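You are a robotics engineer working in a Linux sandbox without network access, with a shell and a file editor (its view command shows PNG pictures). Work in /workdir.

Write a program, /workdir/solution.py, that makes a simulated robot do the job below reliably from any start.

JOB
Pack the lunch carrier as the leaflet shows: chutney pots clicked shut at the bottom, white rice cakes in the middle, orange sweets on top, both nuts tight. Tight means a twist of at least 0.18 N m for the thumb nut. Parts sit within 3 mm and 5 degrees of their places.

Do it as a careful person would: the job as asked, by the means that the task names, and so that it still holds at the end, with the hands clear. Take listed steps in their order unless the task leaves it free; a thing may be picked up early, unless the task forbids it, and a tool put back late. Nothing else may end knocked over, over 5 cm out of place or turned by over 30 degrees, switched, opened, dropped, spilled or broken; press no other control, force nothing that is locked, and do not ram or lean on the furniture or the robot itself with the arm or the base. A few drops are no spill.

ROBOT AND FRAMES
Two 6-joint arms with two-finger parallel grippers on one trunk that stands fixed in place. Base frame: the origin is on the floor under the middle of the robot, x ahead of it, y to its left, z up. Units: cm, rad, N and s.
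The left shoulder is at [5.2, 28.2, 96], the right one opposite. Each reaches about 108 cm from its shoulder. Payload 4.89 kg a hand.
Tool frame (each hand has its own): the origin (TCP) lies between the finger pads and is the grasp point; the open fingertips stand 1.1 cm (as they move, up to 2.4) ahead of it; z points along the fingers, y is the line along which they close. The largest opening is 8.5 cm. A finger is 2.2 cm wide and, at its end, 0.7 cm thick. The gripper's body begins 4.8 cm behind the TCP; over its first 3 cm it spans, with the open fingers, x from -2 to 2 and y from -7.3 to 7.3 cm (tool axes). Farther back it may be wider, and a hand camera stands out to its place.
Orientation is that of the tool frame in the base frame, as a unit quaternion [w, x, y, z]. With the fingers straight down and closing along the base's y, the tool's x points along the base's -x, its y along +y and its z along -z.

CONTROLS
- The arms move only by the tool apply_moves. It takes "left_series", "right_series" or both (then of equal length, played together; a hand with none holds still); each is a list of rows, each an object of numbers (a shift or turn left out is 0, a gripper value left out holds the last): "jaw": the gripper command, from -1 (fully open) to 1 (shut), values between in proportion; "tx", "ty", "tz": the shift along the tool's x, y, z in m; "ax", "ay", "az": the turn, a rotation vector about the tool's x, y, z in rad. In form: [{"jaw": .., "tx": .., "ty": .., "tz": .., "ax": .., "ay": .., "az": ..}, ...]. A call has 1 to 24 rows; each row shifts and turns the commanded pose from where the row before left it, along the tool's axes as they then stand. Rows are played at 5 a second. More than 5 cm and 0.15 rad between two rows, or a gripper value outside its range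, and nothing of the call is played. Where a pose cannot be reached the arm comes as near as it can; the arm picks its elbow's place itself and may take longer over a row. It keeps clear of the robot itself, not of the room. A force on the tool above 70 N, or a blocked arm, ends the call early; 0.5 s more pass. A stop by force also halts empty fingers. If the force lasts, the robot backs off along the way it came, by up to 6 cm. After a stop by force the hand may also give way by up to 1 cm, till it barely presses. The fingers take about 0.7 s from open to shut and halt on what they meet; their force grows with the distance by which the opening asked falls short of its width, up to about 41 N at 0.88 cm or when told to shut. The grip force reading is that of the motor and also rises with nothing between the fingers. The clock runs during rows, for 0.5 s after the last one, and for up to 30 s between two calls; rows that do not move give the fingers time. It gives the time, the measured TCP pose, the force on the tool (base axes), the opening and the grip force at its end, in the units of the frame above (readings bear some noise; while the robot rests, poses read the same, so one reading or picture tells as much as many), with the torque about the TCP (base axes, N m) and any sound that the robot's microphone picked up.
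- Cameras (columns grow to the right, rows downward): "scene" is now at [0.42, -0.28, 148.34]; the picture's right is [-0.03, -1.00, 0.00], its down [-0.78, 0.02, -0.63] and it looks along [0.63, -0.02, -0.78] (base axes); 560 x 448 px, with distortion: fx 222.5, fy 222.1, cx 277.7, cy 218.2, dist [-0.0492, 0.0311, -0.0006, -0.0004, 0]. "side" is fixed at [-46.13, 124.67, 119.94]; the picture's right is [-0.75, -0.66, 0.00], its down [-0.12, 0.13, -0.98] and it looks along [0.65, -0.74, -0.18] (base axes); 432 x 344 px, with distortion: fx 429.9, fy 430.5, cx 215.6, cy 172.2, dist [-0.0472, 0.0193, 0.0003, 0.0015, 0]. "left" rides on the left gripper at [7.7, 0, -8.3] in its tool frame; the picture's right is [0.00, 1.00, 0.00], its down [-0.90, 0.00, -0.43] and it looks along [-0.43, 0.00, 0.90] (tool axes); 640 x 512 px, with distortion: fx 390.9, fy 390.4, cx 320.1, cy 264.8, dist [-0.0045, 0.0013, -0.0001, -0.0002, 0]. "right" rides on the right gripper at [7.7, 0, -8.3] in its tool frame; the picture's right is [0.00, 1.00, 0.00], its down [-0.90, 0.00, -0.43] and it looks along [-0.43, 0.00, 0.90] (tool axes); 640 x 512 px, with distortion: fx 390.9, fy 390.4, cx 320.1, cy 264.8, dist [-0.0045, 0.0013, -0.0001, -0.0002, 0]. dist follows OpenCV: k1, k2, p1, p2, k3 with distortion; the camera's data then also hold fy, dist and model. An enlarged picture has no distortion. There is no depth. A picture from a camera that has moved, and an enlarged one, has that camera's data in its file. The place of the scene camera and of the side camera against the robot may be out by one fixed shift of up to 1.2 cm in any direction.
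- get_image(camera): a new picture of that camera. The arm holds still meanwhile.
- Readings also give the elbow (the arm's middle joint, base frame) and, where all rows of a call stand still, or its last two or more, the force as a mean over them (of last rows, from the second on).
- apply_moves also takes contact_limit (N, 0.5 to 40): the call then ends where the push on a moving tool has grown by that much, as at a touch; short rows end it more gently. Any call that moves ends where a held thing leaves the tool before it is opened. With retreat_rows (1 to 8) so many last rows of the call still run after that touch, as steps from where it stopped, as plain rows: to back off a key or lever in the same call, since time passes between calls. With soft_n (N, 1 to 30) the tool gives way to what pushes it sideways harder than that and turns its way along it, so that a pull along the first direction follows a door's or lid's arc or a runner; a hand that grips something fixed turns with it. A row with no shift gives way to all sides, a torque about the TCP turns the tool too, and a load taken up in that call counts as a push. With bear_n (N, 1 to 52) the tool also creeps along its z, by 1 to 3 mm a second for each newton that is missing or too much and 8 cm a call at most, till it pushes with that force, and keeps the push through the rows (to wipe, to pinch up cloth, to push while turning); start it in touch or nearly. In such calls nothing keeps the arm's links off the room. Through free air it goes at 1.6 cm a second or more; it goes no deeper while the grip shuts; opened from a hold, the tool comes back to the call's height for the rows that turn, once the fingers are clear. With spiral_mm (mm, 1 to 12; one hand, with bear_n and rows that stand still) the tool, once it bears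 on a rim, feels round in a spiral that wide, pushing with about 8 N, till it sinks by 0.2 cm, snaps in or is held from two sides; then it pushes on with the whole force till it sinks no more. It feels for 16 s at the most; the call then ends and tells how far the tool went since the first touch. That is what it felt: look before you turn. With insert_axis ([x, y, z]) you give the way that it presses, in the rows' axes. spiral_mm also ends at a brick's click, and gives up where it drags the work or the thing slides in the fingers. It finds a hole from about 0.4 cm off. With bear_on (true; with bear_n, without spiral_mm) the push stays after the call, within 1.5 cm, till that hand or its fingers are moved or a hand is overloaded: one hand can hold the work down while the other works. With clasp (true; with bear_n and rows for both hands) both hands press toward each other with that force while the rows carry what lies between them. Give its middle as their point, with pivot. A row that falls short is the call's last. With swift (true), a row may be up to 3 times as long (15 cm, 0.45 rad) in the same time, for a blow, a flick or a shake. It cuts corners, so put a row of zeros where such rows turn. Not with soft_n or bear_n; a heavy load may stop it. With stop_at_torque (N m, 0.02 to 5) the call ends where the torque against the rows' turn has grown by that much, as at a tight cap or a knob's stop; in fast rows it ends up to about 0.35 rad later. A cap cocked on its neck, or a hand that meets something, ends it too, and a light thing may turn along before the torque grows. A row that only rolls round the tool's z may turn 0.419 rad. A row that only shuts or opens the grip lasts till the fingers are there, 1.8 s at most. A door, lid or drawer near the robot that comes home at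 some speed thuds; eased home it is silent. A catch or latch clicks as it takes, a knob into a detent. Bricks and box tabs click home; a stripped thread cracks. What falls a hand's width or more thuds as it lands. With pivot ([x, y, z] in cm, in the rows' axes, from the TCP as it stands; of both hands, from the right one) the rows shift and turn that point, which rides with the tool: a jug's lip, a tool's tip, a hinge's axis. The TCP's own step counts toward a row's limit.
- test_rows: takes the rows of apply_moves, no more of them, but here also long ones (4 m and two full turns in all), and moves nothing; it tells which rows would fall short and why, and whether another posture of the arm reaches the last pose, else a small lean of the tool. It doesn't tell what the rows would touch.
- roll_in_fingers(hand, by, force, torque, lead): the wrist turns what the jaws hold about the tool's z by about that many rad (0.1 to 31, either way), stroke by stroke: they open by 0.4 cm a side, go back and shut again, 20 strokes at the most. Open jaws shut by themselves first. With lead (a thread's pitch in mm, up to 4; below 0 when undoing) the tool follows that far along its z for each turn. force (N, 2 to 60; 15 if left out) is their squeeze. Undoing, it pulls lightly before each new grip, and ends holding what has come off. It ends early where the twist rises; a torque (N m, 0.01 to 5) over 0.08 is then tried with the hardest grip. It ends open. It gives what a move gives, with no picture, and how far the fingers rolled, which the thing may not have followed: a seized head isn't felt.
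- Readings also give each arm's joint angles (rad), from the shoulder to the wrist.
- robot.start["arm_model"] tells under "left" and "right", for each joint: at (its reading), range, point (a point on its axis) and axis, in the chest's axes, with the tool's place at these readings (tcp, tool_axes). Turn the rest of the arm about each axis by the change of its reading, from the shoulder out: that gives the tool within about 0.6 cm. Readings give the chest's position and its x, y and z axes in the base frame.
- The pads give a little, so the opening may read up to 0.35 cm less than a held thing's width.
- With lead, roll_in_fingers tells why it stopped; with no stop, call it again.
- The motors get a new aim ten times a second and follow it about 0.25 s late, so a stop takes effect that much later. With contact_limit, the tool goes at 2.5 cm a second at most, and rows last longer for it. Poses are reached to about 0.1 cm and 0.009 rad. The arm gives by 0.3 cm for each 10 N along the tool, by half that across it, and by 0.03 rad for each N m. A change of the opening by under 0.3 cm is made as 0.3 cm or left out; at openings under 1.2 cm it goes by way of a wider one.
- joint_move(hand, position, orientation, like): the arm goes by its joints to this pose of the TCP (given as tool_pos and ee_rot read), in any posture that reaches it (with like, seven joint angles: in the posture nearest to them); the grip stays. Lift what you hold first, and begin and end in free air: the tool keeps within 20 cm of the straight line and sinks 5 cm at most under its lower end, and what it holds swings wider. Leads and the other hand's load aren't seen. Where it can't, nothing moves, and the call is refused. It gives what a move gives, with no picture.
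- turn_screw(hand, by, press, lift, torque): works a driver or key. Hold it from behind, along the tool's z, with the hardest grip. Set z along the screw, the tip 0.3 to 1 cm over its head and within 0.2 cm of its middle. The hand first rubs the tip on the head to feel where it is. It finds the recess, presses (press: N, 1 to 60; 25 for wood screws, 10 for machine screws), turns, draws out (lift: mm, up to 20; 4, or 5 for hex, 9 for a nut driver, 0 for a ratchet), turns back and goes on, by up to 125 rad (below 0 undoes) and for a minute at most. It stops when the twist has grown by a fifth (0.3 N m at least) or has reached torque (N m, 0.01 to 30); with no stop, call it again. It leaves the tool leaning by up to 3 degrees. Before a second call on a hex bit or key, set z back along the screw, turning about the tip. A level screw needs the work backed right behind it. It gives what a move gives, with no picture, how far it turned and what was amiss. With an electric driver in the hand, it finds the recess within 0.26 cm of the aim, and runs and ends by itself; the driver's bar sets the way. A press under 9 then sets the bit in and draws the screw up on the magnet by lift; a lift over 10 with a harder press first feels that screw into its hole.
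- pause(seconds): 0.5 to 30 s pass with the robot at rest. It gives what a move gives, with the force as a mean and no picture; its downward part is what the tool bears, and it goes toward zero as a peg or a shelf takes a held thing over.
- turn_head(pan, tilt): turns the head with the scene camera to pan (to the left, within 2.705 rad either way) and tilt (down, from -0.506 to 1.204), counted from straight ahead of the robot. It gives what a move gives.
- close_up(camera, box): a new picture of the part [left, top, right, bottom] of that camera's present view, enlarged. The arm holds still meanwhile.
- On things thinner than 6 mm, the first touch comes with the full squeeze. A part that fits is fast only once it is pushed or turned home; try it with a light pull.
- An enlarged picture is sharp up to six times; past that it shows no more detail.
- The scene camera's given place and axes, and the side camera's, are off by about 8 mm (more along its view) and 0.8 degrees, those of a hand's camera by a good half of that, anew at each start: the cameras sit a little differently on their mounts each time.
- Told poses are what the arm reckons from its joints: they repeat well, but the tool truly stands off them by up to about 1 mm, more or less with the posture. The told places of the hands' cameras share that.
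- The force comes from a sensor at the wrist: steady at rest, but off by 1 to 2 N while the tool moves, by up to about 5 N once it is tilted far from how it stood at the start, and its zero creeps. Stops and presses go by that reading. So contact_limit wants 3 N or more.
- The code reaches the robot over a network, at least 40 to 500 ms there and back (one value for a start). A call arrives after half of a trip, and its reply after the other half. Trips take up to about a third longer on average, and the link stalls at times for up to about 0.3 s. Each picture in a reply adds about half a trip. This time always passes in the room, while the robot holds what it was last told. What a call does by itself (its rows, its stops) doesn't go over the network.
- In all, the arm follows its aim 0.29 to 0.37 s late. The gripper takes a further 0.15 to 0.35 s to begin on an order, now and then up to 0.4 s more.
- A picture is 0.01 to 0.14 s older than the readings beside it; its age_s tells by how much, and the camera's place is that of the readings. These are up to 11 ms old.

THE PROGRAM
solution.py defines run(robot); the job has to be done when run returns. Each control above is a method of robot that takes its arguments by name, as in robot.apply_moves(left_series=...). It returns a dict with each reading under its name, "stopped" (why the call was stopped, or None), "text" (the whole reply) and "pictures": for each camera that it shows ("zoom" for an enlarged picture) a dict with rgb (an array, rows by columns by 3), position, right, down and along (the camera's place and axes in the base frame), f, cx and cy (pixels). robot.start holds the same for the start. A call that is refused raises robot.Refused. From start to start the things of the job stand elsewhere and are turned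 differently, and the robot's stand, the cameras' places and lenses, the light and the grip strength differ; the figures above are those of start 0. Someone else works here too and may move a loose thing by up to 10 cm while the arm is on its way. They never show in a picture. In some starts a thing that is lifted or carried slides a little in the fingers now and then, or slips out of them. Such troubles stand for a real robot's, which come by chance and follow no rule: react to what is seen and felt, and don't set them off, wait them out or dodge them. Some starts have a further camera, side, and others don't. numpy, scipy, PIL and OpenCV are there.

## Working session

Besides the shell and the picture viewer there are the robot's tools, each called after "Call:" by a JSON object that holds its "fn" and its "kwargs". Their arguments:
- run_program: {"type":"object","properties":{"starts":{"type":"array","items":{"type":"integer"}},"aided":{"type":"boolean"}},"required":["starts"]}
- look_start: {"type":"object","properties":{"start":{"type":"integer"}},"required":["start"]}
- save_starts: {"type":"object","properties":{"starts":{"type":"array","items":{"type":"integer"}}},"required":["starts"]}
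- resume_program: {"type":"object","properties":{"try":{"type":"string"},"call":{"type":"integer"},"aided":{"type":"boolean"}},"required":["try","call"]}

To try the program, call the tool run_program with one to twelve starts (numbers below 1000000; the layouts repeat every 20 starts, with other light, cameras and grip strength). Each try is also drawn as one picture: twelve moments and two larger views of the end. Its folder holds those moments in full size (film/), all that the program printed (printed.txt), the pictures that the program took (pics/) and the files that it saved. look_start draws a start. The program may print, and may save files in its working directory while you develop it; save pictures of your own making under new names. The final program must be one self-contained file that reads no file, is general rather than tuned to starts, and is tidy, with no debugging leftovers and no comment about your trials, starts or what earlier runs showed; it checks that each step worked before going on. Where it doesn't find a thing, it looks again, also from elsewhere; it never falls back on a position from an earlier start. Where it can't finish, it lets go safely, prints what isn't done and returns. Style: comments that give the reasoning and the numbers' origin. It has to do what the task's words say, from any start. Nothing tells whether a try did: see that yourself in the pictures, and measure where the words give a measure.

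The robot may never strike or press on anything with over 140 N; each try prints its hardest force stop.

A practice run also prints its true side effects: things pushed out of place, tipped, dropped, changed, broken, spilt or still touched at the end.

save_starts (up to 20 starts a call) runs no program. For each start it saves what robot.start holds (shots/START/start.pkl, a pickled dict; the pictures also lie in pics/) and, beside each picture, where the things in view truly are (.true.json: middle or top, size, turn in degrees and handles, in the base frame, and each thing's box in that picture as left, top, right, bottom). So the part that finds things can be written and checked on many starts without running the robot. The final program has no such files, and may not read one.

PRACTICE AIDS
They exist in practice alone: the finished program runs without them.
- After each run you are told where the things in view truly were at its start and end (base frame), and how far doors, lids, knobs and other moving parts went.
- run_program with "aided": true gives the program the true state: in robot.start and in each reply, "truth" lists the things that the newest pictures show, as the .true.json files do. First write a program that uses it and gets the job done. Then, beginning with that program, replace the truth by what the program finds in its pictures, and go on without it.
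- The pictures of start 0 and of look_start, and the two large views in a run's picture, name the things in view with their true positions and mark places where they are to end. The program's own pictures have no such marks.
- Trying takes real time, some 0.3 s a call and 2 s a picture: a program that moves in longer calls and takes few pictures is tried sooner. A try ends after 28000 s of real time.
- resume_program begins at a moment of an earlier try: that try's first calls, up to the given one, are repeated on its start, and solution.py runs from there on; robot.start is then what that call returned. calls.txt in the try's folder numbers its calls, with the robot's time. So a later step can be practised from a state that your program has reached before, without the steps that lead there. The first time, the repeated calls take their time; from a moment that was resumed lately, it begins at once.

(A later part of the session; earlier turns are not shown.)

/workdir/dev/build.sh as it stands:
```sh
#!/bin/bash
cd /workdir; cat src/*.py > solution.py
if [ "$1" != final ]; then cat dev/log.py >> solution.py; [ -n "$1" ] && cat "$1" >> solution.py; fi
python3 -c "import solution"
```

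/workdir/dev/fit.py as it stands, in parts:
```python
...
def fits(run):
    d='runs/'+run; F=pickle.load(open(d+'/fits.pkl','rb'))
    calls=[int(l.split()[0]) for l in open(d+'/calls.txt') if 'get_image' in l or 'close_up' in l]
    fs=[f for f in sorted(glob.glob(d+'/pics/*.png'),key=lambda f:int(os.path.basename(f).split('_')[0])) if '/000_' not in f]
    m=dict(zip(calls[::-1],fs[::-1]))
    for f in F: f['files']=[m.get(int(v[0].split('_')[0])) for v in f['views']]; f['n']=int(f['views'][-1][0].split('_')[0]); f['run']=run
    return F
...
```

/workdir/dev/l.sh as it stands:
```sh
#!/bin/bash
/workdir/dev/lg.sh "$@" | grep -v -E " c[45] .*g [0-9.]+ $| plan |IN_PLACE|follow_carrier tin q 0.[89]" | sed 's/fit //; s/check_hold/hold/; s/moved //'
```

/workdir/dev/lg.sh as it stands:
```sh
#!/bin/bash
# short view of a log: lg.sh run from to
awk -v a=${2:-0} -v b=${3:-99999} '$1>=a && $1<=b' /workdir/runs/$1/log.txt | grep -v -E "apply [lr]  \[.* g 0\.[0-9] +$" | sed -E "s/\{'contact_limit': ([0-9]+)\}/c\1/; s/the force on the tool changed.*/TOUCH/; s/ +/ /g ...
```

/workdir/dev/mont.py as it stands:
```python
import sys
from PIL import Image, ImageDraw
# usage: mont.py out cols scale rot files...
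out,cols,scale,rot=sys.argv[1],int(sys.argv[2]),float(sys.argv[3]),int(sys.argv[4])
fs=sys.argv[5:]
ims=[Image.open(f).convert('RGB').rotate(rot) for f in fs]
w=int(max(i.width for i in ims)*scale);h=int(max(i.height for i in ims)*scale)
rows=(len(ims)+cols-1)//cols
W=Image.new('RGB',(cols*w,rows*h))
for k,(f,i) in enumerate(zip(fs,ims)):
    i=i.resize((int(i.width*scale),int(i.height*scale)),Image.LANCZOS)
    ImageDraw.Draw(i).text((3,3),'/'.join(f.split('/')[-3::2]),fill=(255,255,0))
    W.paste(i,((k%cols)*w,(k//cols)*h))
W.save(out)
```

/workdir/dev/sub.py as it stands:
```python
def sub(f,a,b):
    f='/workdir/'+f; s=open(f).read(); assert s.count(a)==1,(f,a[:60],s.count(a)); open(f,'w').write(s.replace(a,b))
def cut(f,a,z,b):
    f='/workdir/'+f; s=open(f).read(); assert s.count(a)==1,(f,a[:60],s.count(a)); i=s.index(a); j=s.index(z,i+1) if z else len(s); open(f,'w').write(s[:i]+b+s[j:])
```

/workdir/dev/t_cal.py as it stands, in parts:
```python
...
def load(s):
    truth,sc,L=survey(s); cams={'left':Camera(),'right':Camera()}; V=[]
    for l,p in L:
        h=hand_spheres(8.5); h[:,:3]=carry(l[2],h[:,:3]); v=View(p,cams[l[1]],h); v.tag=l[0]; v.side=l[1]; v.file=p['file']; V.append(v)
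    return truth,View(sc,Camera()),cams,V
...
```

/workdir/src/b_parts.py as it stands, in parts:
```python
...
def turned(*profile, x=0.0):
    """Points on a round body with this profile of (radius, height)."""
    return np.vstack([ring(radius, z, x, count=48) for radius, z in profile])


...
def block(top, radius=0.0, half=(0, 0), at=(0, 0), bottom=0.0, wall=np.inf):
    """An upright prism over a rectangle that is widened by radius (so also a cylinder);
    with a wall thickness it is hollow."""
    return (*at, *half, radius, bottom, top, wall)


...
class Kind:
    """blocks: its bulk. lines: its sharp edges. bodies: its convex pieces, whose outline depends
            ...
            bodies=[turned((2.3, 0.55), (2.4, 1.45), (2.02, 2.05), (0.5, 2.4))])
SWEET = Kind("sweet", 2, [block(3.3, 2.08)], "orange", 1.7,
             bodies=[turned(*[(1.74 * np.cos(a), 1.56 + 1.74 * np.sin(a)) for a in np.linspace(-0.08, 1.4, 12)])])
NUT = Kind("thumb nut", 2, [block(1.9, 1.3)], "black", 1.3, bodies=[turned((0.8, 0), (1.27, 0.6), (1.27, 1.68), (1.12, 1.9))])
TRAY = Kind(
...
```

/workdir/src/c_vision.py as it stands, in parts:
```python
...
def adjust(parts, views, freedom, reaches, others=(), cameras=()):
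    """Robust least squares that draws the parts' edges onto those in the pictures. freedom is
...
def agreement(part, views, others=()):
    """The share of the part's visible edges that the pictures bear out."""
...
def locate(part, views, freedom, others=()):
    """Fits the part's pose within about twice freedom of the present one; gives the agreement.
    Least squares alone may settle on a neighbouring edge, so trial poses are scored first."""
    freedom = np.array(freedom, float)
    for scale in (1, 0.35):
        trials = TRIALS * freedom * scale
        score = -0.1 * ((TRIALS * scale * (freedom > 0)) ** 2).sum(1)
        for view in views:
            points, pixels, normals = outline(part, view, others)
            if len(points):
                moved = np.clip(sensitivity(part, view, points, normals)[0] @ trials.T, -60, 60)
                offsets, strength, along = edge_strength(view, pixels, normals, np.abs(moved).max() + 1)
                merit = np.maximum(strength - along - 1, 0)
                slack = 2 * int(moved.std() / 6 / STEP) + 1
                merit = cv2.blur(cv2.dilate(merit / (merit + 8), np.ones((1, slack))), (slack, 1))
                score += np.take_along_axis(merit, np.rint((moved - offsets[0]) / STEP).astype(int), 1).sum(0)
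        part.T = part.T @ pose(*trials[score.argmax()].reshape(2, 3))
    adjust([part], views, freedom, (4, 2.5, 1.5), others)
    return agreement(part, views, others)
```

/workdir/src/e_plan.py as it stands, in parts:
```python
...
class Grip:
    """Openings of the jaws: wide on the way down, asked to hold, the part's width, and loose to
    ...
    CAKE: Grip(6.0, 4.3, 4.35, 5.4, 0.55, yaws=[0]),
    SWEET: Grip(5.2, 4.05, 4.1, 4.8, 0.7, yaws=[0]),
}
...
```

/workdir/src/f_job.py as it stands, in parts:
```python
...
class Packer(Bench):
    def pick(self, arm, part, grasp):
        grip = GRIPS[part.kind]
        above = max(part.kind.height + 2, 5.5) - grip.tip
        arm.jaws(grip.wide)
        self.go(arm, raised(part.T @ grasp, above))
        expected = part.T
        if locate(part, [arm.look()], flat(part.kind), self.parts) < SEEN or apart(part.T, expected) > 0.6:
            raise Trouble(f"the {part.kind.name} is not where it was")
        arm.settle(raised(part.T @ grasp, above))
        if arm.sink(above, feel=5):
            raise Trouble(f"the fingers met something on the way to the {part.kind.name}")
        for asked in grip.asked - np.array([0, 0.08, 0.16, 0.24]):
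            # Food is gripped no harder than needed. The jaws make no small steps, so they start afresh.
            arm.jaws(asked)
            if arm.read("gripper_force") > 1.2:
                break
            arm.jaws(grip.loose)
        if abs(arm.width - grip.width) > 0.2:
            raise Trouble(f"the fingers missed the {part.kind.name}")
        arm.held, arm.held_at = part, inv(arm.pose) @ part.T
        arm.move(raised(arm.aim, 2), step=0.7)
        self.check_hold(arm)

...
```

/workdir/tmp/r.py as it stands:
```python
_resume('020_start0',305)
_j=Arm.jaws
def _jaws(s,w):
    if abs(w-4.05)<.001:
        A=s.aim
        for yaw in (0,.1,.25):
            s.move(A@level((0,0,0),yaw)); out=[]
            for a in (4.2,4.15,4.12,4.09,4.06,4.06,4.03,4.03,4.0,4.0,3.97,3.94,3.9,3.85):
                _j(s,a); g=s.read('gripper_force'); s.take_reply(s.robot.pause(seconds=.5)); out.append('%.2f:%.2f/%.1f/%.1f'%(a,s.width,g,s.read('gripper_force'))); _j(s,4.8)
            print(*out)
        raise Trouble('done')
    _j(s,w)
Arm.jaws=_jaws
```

View /workdir/tmp/m.png

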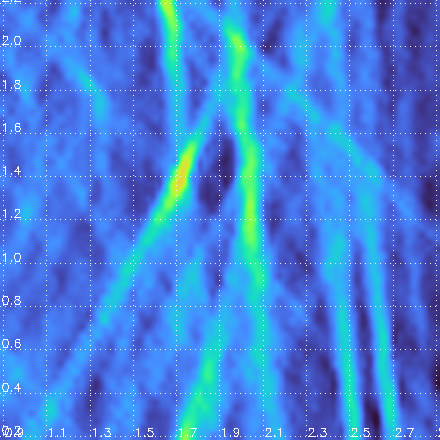

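```bash
cd /workdir && python3 - <<'EOF'
import sys; sys.path.insert(0,'dev')
from sub import *
cut('src/b_parts.py','SWEET = Kind(','NUT = Kind','''BALL = [(1.74 * np.cos(a), 1.56 + 1.74 * np.sin(a)) for a in np.linspace(-0.08, 1.4, 12)]      # it sits in a paper cup
SWEET = Kind("sweet", 2, [block(3.3, 2.08)], "orange", 1.7, bodies=[turned(*BALL), turned((2.03, 1.1), *BALL)])
''')
sub('src/e_plan.py','Grip(5.2, 4.05, 4.1,','Grip(5.2, 4.03, 4.15,')
sub('src/f_job.py','grip.asked - np.array([0, 0.08, 0.16, 0.24])','grip.asked - 0.05 * np.arange(5)')
sub('src/f_job.py','"gripper_force") > 1.2','"gripper_force") > 1.0')
EOF
echo "_resume('020_start0',305)" > tmp/r.py; dev/build.sh tmp/r.py
```

```text
(no output)
```

Call:
{"fn": "resume_program", "kwargs": {"try": "020_start0", "call": 305, "aided": true}}

```text
start 0: the program ran to its end; ended at 616 s after 54 calls; force stops 0; side effects: none; picture: runs/024_start0/film.png
truly, at the start (base frame, cm): carrier frame middle [72.5, -3.2, 81.5], turned -44.0 degrees; lunch tin middle [58.4, -14.7, 76.2], turned 44.0 degrees; lunch tin middle [45.0, -0.1, 76.2], turned -42.0 degrees; lunch tin middle [58.4, 11.1, 76.2], turned -41.0 degrees; carrier lid middle [96.8, -18.9, 75.2], turned -46.0 degrees; carrier handle middle [78.7, 4.2, 76.6], turned -43.0 degrees; chutney pot middle [75.0, -27.2, 75.7], turned -43.0 degrees; rice cake middle [77.8, -32.8, 75.6], turned 138.0 degrees; sweet ball middle [79.2, -43.6, 75.6], turned 32.0 degrees; chutney pot middle [77.4, -21.5, 75.7], turned 138.0 degrees; rice cake middle [83.2, -26.8, 75.6], turned 138.0 degrees; sweet ball middle [90.2, -32.8, 76.0], turned -122.0 degrees; pot lid middle [83.3, -13.0, 74.6], turned 128.0 degrees; thumb nut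 middle [66.0, 26.7, 74.9], turned -93.0 degrees; pot lid middle [88.9, -7.6, 74.6], turned 161.0 degrees; thumb nut middle [65.8, 18.8, 74.9], turned 71.0 degrees
truly, at the end (base frame, cm): carrier frame middle [72.5, -3.2, 81.5], turned -44.0 degrees; lunch tin middle [72.6, -3.1, 76.8], turned -44.0 degrees; lunch tin middle [72.5, -3.2, 80.9], turned -44.0 degrees; lunch tin middle [72.5, -3.2, 85.0], turned -44.0 degrees; carrier lid middle [96.8, -18.9, 75.2], turned -46.0 degrees; carrier handle middle [55.3, -18.0, 76.6], turned -44.0 degrees; sweet ball middle [70.3, -5.3, 84.8], turned 28.0 degrees; sweet ball middle [74.5, -1.0, 84.8], turned -35.0 degrees; thumb nut middle [66.0, 26.7, 74.9], turned -93.0 degrees; thumb nut middle [65.8, 18.8, 74.9], turned 71.0 degrees; lunch carrier leaflet middle [92.9, 10.9, 87.3], turned -45.0 degrees; light switch rocker middle [69.6, 48.4, 119.3], turned to 7.0 degrees (shut -7.0, open 7.0); lunch tray middle [80.5, -29.8, 74.5], turned -42.0 degrees
truly, parts that move: light switch rocker turns from -7 (shut) to 7 (open) degrees: 7 at the start, 7 to 7 on the way, 7 at the end; kettle switch turns from 0 (shut) to 14 (open) degrees: 0 at the start, 0 to 0 on the way, 0 at the end; top tea counter drawer slides from 0 (shut) to 475 (open) mm: 0 at the start, 0 to 0 on the way, 0 at the end
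TROUBLE the sweet is not in its place
```

```bash
cd /workdir && dev/l.sh $(ls runs | tail -1) | head -150
```

```text
305 DO_STEP sweet tin
309 pick sweet q 0.91 [-0.01 0 0] err [0.02 -0.08 0.13]
313 r [79.3 -43.67 77.07] F [0.1 -0.1 0.1] w 4.16 g 3.4 
315 hold sweet q 0.78 [-0.02 -0.1 0] err [0.05 -0.04 0.04]
315 hold sweet q 0.77 [-0.02 -0.1 0] err [0.06 -0.04 0.03]
317 hold sweet q 0.78 [-0.01 0.01 0] err [-0.01 -0.06 0.06]
317 hold sweet q 0.76 [0.06 0.02 -0.09] err [0.03 -0.01 -0.03]
323 hold sweet q 0.70 [0.05 0 0] err [0.06 -0.03 0.1]
323 hold sweet q 0.70 [0.05 0 -0.01] err [0.07 -0.03 0.09]
328 r c3 [70.38 -5.29 86.24] F [0.4 -0.3 2.7] w 4.16 g 2.8 
333 in_place sweet q 0.90 [0.03 0.04 0] err [0.05 -0.04 0.13]
333 in_place frame q 0.91 [0.01 0.02 0] err [0.04 0.01 0.08] yaw -0.4
333 DO_STEP sweet tin
336 pick sweet q 0.94 [0.03 -0.05 0] err [0.03 -0.09 0.13]
340 r [90.22 -32.9 77.42] F [0.2 0.0 0.6] w 4.12 g 1.1 
342 hold sweet q 0.82 [-0.01 -0.03 0] err [-0.01 0.01 0.08]
342 hold sweet q 0.83 [0.01 -0.03 -0.03] err [0.01 -0.01 0.05]
344 hold sweet q 0.82 [-0.03 -0.01 0] err [0.03 -0.04 0.04]
344 hold sweet q 0.81 [-0.02 -0.01 -0.02] err [0.04 -0.03 0.02]
349 hold sweet q 0.71 [0.01 0.01 0] err [-0.03 -0.02 0.09]
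349 hold sweet q 0.70 [0.02 0.01 0] err [-0.03 -0.02 0.08]
354 r c3 [74.53 -1.01 86.14] F [0.2 -0.2 0.8] w 4.12 g 0.7 
359 in_place sweet q 0.56 [0.07 -0.36 0] err [0.27 0.27 0.13]
359 in_place frame q 0.78 [0.01 0.01 0] [0 0 0.1] err [0.04 -0.03 0.08] yaw -0.2
359 !! TROUBLE in do_step the sweet is not in its place
359 real 82 s
```

```bash
cd /workdir && PRE=1 S=440 python3 dev/cr.py 024_start0:333:sweet 359:sweet; cp tmp/m.png tmp/m1.png;  S=440 python3 dev/cr.py 024_start0:359:sweet; python3 -c "
import cv2,numpy as np
cv2.imwrite('tmp/m.png',np.hstack([cv2.imread('tmp/m1.png'),cv2.imread('tmp/m.png')]))"
```

```text
(no output)
```

View /workdir/tmp/m.png

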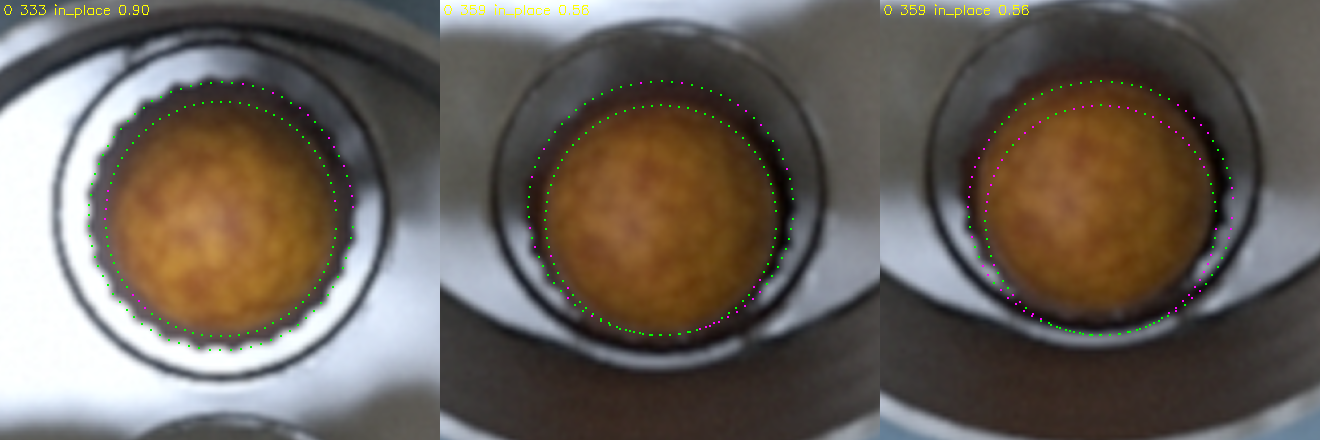

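```bash
cd /workdir && python3 - <<'EOF'
import sys; sys.path.insert(0,'dev')
from sub import *
f='src/c_vision.py'
sub(f,'''    freedom = np.array(freedom, float)
    for scale in (1, 0.35):''','''    freedom, expected = np.array(freedom, float), part.T
    for scale in (1, 0.35):''')
sub(f,'''    adjust([part], views, freedom, (4, 2.5, 1.5), others)
    return agreement(part, views, others)''','''    fits = []
    for part.T in (expected, part.T):
        adjust([part], views, freedom, (3, 2, 1.5), others)
        fits.append((agreement(part, views, others), part.T))
    agreed, part.T = max(fits, key=lambda fit: fit[0])
    return agreed''')
sub(f,'merit / (merit + 8)','merit / (merit + 4)')
EOF
echo "_resume('024_start0',333)" > tmp/r.py; dev/build.sh tmp/r.py
```

```text
(no output)
```

Call:
{"fn": "resume_program", "kwargs": {"try": "024_start0", "call": 333, "aided": true}}

```text
start 0: the program ran to its end; ended at 995 s after 166 calls; force stops 0; side effects: tf nut0 is still touched; picture: runs/025_start0/film.png
truly, at the start (base frame, cm): carrier frame middle [72.5, -3.2, 81.5], turned -44.0 degrees; lunch tin middle [58.4, -14.7, 76.2], turned 44.0 degrees; lunch tin middle [45.0, -0.1, 76.2], turned -42.0 degrees; lunch tin middle [58.4, 11.1, 76.2], turned -41.0 degrees; carrier lid middle [96.8, -18.9, 75.2], turned -46.0 degrees; carrier handle middle [78.7, 4.2, 76.6], turned -43.0 degrees; chutney pot middle [75.0, -27.2, 75.7], turned -43.0 degrees; rice cake middle [77.8, -32.8, 75.6], turned 138.0 degrees; sweet ball middle [79.2, -43.6, 75.6], turned 32.0 degrees; chutney pot middle [77.4, -21.5, 75.7], turned 138.0 degrees; rice cake middle [83.2, -26.8, 75.6], turned 138.0 degrees; sweet ball middle [90.2, -32.8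, 76.0], turned -122.0 degrees; pot lid middle [83.3, -13.0, 74.6], turned 128.0 degrees; thumb nut middle [66.0, 26.7, 74.9], turned -93.0 degrees; pot lid middle [88.9, -7.6, 74.6], turned 161.0 degrees; thumb nut middle [65.8, 18.8, 74.9], turned 71.0 degrees
truly, at the end (base frame, cm): carrier frame middle [72.5, -3.2, 81.5], turned -44.0 degrees; lunch tin middle [72.6, -3.1, 76.8], turned -44.0 degrees; lunch tin middle [72.5, -3.1, 80.9], turned -44.0 degrees; lunch tin middle [72.4, -3.1, 85.0], turned -44.0 degrees; carrier lid middle [72.4, -3.1, 88.4], turned -44.0 degrees; carrier handle middle [72.4, -3.0, 90.6], turned -44.0 degrees; sweet ball middle [70.4, -6.2, 84.9], turned 23.0 degrees; thumb nut middle [78.2, -8.4, 89.9], turned 152.0 degrees; thumb nut middle [67.2, 2.0, 88.9], turned -90.0 degrees; lunch carrier leaflet middle [92.9, 10.9, 87.3], turned -45.0 degrees; lunch tray middle [80.5, -29.8, 74.5], turned -42.0 degrees; light switch rocker middle [69.6, 48.4, 119.3], turned to 7.0 degrees (shut -7.0, open 7.0)
truly, parts that move: light switch rocker turns from -7 (shut) to 7 (open) degrees: 7 at the start, 7 to 7 on the way, 7 at the end; kettle switch turns from 0 (shut) to 14 (open) degrees: 0 at the start, 0 to 0 on the way, 0 at the end; top tea counter drawer slides from 0 (shut) to 475 (open) mm: 0 at the start, 0 to 0 on the way, 0 at the end
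roll None 19.548 7 [-0.03  0.07 -0.31] 2.446223721741399
roll None 15.708 6 [-0.04  0.09 -0.57] 2.442227471299388
roll the twist at the wrist rose to the torque asked for 3.997 4 [-0.01  0.09 -0.59] -0.9295811610715308
TROUBLE the thumb nut does not go down
```

```bash
cd /workdir && dev/l.sh $(ls runs | tail -1) 355 | head -150
```

```text
357 r c3 [74.62 -0.92 86.25] F [-0.1 0.6 2.0] w 4.12 g 2.7 
362 in_place sweet q 0.82 [0.05 -0.05 0] err [-0.04 -0.06 0.13]
362 in_place frame q 0.91 [0.01 -0.01 0] [0 0 -0.1] err [0.04 0.01 0.08] yaw -0.4
362 DO_STEP carrier lid frame
365 pick carrier lid q 0.94 [-0.01 -0.02 0] err [-0.04 -0.03 0.08] yaw 0.2
370 r [96.7 -18.98 77.88] F [0.1 -0.3 -0.1] w 1.58 g 41.0 
372 hold carrier lid q 0.91 [0.02 0.02 0] err [-0.03 -0.04 0.1] yaw 0.2
372 hold carrier lid q 0.91 [0.03 0.03 -0.02] [0 0.1 0.1] err [-0.02 -0.03 0.08] yaw 0.3
374 hold carrier lid q 0.80 [0 0.01 0] [0 0 0.1] err [0.03 0 0.1] yaw -0.3
374 hold carrier lid q 0.82 [0 0.02 -0.02] [0 0 0.1] err [0.04 0.01 0.07] yaw -0.3
375 put frame q 0.00 [0 0 0] err [0.01 0.02 0.08] yaw -0.4
380 hold carrier lid q 0.74 [0.01 0 0] err [0.05 0.01 0.08] yaw -0.3
380 hold carrier lid q 0.74 [0.01 0.02 -0.03] [0.1 0 0] err [0.06 0.02 0.05] yaw -0.3
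385 r c3 [72.44 -3.18 90.68] F [0.8 -0.2 0.3] w 1.58 g 41.1 TOUCH
390 in_place carrier lid q 0.96 [0.03 0.01 0] err [-0.02 -0.07 0.08] yaw -0.4
390 in_place frame q 0.67 [-0.01 0.01 0] err [0.01 0 0.08] yaw -0.3
390 DO_STEP handle frame
394 pick handle q 0.90 [0.05 0.1 0] [0 0 0.7] err [-0.07 -0.09 0.13] yaw -0.3
399 l [55.24 -18.02 79.92] F [0.1 -1.1 0.6] w 1.39 g 41.4 
401 hold handle q 0.96 [-0.04 -0.01 0] [0 0 0.1] err [-0.11 -0.06 0.1] yaw -0.2
401 hold handle q 0.94 [-0.03 -0.02 -0.03] [-0.3 0 0.1] err [-0.09 -0.06 0.07] yaw -0.3
403 hold handle q 0.91 [0.01 -0.01 0] [0 0 0.1] err [-0.05 -0.07 0.09] yaw -0.1
403 hold handle q 0.90 [0.03 -0.01 -0.04] [-0.1 0 0.1] err [-0.04 -0.08 0.05] yaw -0.1
404 follow_carrier carrier lid q 1.00 [0.02 0.05 0] [0 0 0.1] err [-0.07 -0.09 0.08] yaw -0.3
404 put frame q 0.00 [0 0 0] err [-0.04 -0.03 0.08] yaw -0.3
409 hold handle q 0.85 [0.02 0 0] [0 0 -0.1] err [-0.03 -0.1 0.12] yaw -0.2
409 hold handle q 0.87 [0.04 0 -0.04] err [-0.01 -0.12 0.08] yaw -0.1
414 l c3 [72.48 -3.16 93.53] F [0.3 -1.7 3.0] w 1.35 g 40.7 
419 follow_carrier carrier lid q 0.55 [-0.05 -0.03 0] [0 0 -0.6] err [-0.01 -0.1 0.08] yaw -0.9
419 in_place handle q 0.94 [-0.06 -0.06 0] [0 0 0.3] err [0.04 -0.03 0.13] yaw 0.0
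419 in_place frame q 1.00 [-0.04 0 0] [0 0 0.3] err [0.05 -0.07 0.08] yaw -0.6
419 DO_STEP thumb nut frame
422 pick thumb nut q 0.75 [-0.01 0.03 0] err [-0.05 0 0.13]
427 l [65.81 18.8 77.38] F [-0.2 -1.3 0.5] w 2.57 g 20.1 
429 hold thumb nut q 0.91 [-0.04 -0.02 0] err [0 -0.03 0.13]
429 hold thumb nut q 0.90 [-0.01 -0.02 -0.04] err [0.02 -0.04 0.09]
431 hold thumb nut q 0.81 [0.02 0 0] err [-0.03 0.04 0.1]
431 hold thumb nut q 0.79 [0.03 0 0] err [-0.03 0.04 0.1]
432 follow_carrier carrier lid q 0.83 [0.03 -0.02 0] [0 0 0.1] err [-0.02 -0.07 0.08] yaw -0.8
432 put frame q 0.86 [0.04 0.02 0] err [0 -0.01 0.08] yaw -0.5
437 hold thumb nut q 0.66 [0 -0.01 0] err [-0.05 0.04 0.11]
437 hold thumb nut q 0.66 [0.04 -0.02 -0.04] err [-0.03 0.01 0.07]
442 l c3 [67.26 1.94 91.98] F [-2.2 0.2 0.8] w 2.51 g 19.5 TOUCH
447 follow_carrier carrier lid q 1.00 [-0.05 0 0] err [0.01 -0.1 0.08] yaw -0.8
447 in_place thumb nut q 0.91 [-0.09 0.01 0] err [0.08 -0.1 0.13]
447 in_place frame q 1.00 [-0.01 -0.01 0] [0 0 0.1] err [0.04 -0.05 0.08] yaw -0.4
454 roll_ l {'by': 25 'force': 15 'torque': 0.25 'lead': 1.0} [67.25 1.97 91.77] F [0.5 -1.7 0.6] w 3.83 g 0.0 
455 roll_ l {'by': 25 'force': 15 'torque': 0.25 'lead': 1.0} [67.24 1.99 91.51] F [0.4 -1.6 0.0] w 3.83 g 0.1 
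456 roll_ l {'by': 25 'force': 15 'torque': 0.25 'lead': 1.0} [67.27 1.99 91.49] F [0.0 -1.6 0.4] w 3.83 g 0.0 the twist at the wrist rose to the torque asked fo
457 DO_STEP thumb nut frame
457 SET_ASIDE thumb nut
460 pick thumb nut q 0.68 [-0.02 0.05 0] err [-0.02 -0.04 0.13]
465 l [65.97 26.67 77.4] F [-0.1 -1.7 0.7] w 2.61 g 24.0 
467 hold thumb nut q 0.71 [-0.02 -0.02 0] err [-0.03 -0.06 0.09]
467 hold thumb nut q 0.70 [0.04 -0.02 -0.07] err [0.03 -0.07 0.01]
469 hold thumb nut q 0.85 [0 0.02 0] err [-0.06 -0.05 0.13]
469 hold thumb nut q 0.87 [0.03 0.02 -0.03] err [-0.03 -0.07 0.09]
474 l c3 [46.16 2.86 77.4] F [-0.2 -1.9 0.8] w 2.61 g 23.7 TOUCH
480 pick thumb nut q 0.68 [0.01 -0.12 0] err [0.01 -0.01 0.13]
484 r [46.22 2.78 77.44] F [0.8 -0.6 -0.2] w 2.51 g 20.0 
486 hold thumb nut q 0.90 [-0.01 -0.02 0] err [0 -0.03 0.12]
486 hold thumb nut q 0.88 [0.04 -0.02 -0.06] err [0.04 0 0.06]
488 hold thumb nut q 0.76 [0.03 -0.03 0] err [-0.01 -0.01 0.13]
488 hold thumb nut q 0.78 [0.09 -0.03 -0.07] err [0.03 -0.06 0.06]
489 follow_carrier carrier lid q 0.50 [-0.27 -0.25 0] [0 0 0.2] err [0.48 -0.21 -0.52] tilt 6 yaw -0.6
489 put frame q 0.00 [0 0 0] err [0.41 -0.06 0.08] yaw -0.2
494 hold thumb nut q 0.62 [0.04 0 0] err [-0.05 -0.04 0.02]
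494 hold thumb nut q 0.61 [0.07 0.01 -0.03] err [-0.03 -0.06 -0.01]
499 r c3 [78.2 -8.4 92.42] F [0.8 -0.5 0.8] w 2.51 g 19.9 TOUCH
499 !! TROUBLE in do_step the thumb nut does not go down
499 real 746 s
```

```bash
cd /workdir && cat > dev/tr.py <<'EOF'
# changes of the truth over a run
import sys,pickle,numpy as np
F=pickle.load(open('runs/'+sys.argv[1]+'/fits.pkl','rb')); seen=set(); done=set()
for f in F:
    for v in f['views']:
        if v[0] in done: continue
        done.add(v[0]); out=[]
        for t in v[4] or []:
            k=(t['name'],tuple(t['centre']),t.get('tilt'),t.get('yaw'))
            if k not in seen and 'yaw' in t and (len(sys.argv)<4 or any(a in t['name'] for a in sys.argv[3:])): out.append('%s %s t%s y%.0f'%(k[0].split()[-1],*k[1:]))
            seen.add(k)
        if out and int(v[0].split('_')[0])>=int(sys.argv[2]): print(v[0],'; '.join(out))
EOF
python3 dev/tr.py 025_start0 360 | cut -c1-330; ls runs/025_start0/pics/*.png | tail -14 | xargs -n1 basename | tr '\n' ' '; python3 dev/mont.py tmp/m.png 3 0.9 0 $(ls runs/025_start0/pics/*.png | tail -11 | sed -n '1p;3p;10p')
```

```text
362_right ball (74.6, -0.9, 84.8) t0 y-35
372_right lid (96.8, -18.9, 77.2) t0 y-46
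374_right lid (72.6, -3.0, 92.8) t0 y-44
380_right lid (72.4, -3.2, 90.9) t0 y-44
390_right lid (72.5, -3.1, 88.0) t0 y-44
401_left handle (55.3, -18.0, 78.6) t0 y-44
403_left handle (72.4, -3.0, 94.2) t0 y-44
409_left handle (72.5, -3.2, 92.3) t0 y-44
419_left handle (72.5, -3.2, 90.2) t0 y-44
429_left nut (65.7, 18.8, 76.9) t0 y71
431_left nut (67.2, 1.9, 92.4) t0 y36
437_left nut (67.3, 1.9, 90.6) t0 y36
447_left nut (67.2, 2.0, 89.5) t0 y33
460_left tin (72.4, -3.1, 85.0) t0 y-44; lid (72.4, -3.0, 88.5) t5 y-45; handle (72.4, -3.0, 90.7) t5 y-44; ball (70.0, -6.0, 84.8) t0 y27; ball (74.0, -1.7, 84.8) t0 y-36; nut (67.2, 2.0, 88.9) t0 y-85
467_left tin (72.5, -3.1, 85.0) t0 y-44; lid (72.4, -3.1, 88.5) t5 y-45; handle (72.4, -3.0, 90.8) t5 y-44; ball (70.1, -6.1, 84.8) t0 y26; ball (74.1, -1.7, 84.8) t0 y-37; nut (66.0, 26.7, 76.9) t0 y-93; nut (67.2, 2.0, 88.9) t0 y-82
469_left lid (72.4, -3.0, 88.5) t5 y-44; ball (70.2, -6.2, 84.8) t0 y27; ball (74.2, -1.8, 84.8) t0 y-39; nut (46.2, 3.0, 80.4) t0 y-123
480_right lid (72.4, -3.0, 88.6) t6 y-44; handle (72.4, -3.0, 90.8) t6 y-44; ball (70.4, -6.2, 84.8) t0 y26; ball (74.5, -1.9, 84.8) t0 y-46; nut (46.2, 2.8, 74.9) t0 y-123
486_right handle (72.4, -2.9, 90.8) t6 y-44; ball (70.4, -6.2, 84.8) t0 y25; ball (74.5, -1.9, 84.8) t0 y-47; nut (46.2, 2.8, 76.9) t0 y-123; nut (67.2, 2.0, 88.9) t0 y-86
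488_right ball (70.4, -6.2, 84.8) t0 y24; nut (77.8, -8.2, 92.3) t0 y152; nut (67.2, 2.0, 88.9) t0 y-87
489_right ball (70.4, -6.2, 84.8) t0 y23; nut (77.8, -8.2, 92.4) t0 y152
494_right handle (72.4, -2.9, 90.9) t6 y-44; nut (78.3, -8.4, 90.7) t0 y152; nut (67.2, 2.0, 88.9) t0 y-89
473_left.png 480_left.png 482_left.png 483_left.png 489_left.png 499_left.png 514_left.png 522_left.png 524_left.png 535_right.png 541_right.png 543_right.png 544_right.png 549_right.png 
```

View /workdir/tmp/m.png

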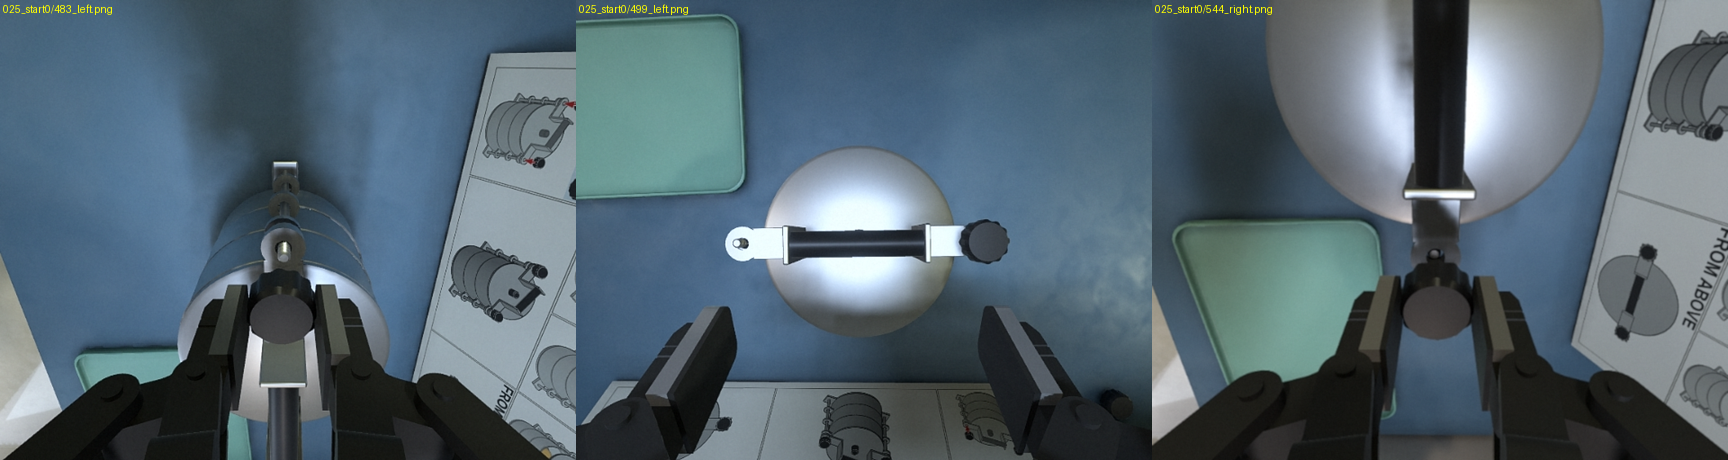

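```bash
cd /workdir && grep "plan thumb" runs/025_start0/log.txt | cut -c1-160
```

```text
 419  707.7   plan thumb nut [66.01 26.61] cost 0.78 left lean -0 yaw 0 -> -45 [67.28  1.93 88.68] 0.0s
 419  707.7   plan thumb nut [65.76 18.76] cost 0.78 left lean -0 yaw -10 -> -45 [67.28  1.93 88.68] 0.0s
 457  928.5   plan thumb nut [66.01 26.61] cost inf 0.0s
 457  928.5   plan thumb nut [66.01 26.61] cost 0.73 left lean -0 yaw 0 -> -30 [46.12  2.87 74.08] 0.2s
 476  959.4   plan thumb nut [46.12  2.87] cost 0.80 right lean -0 yaw 40 -> -44 [77.83 -8.43 88.68] 0.1s
```

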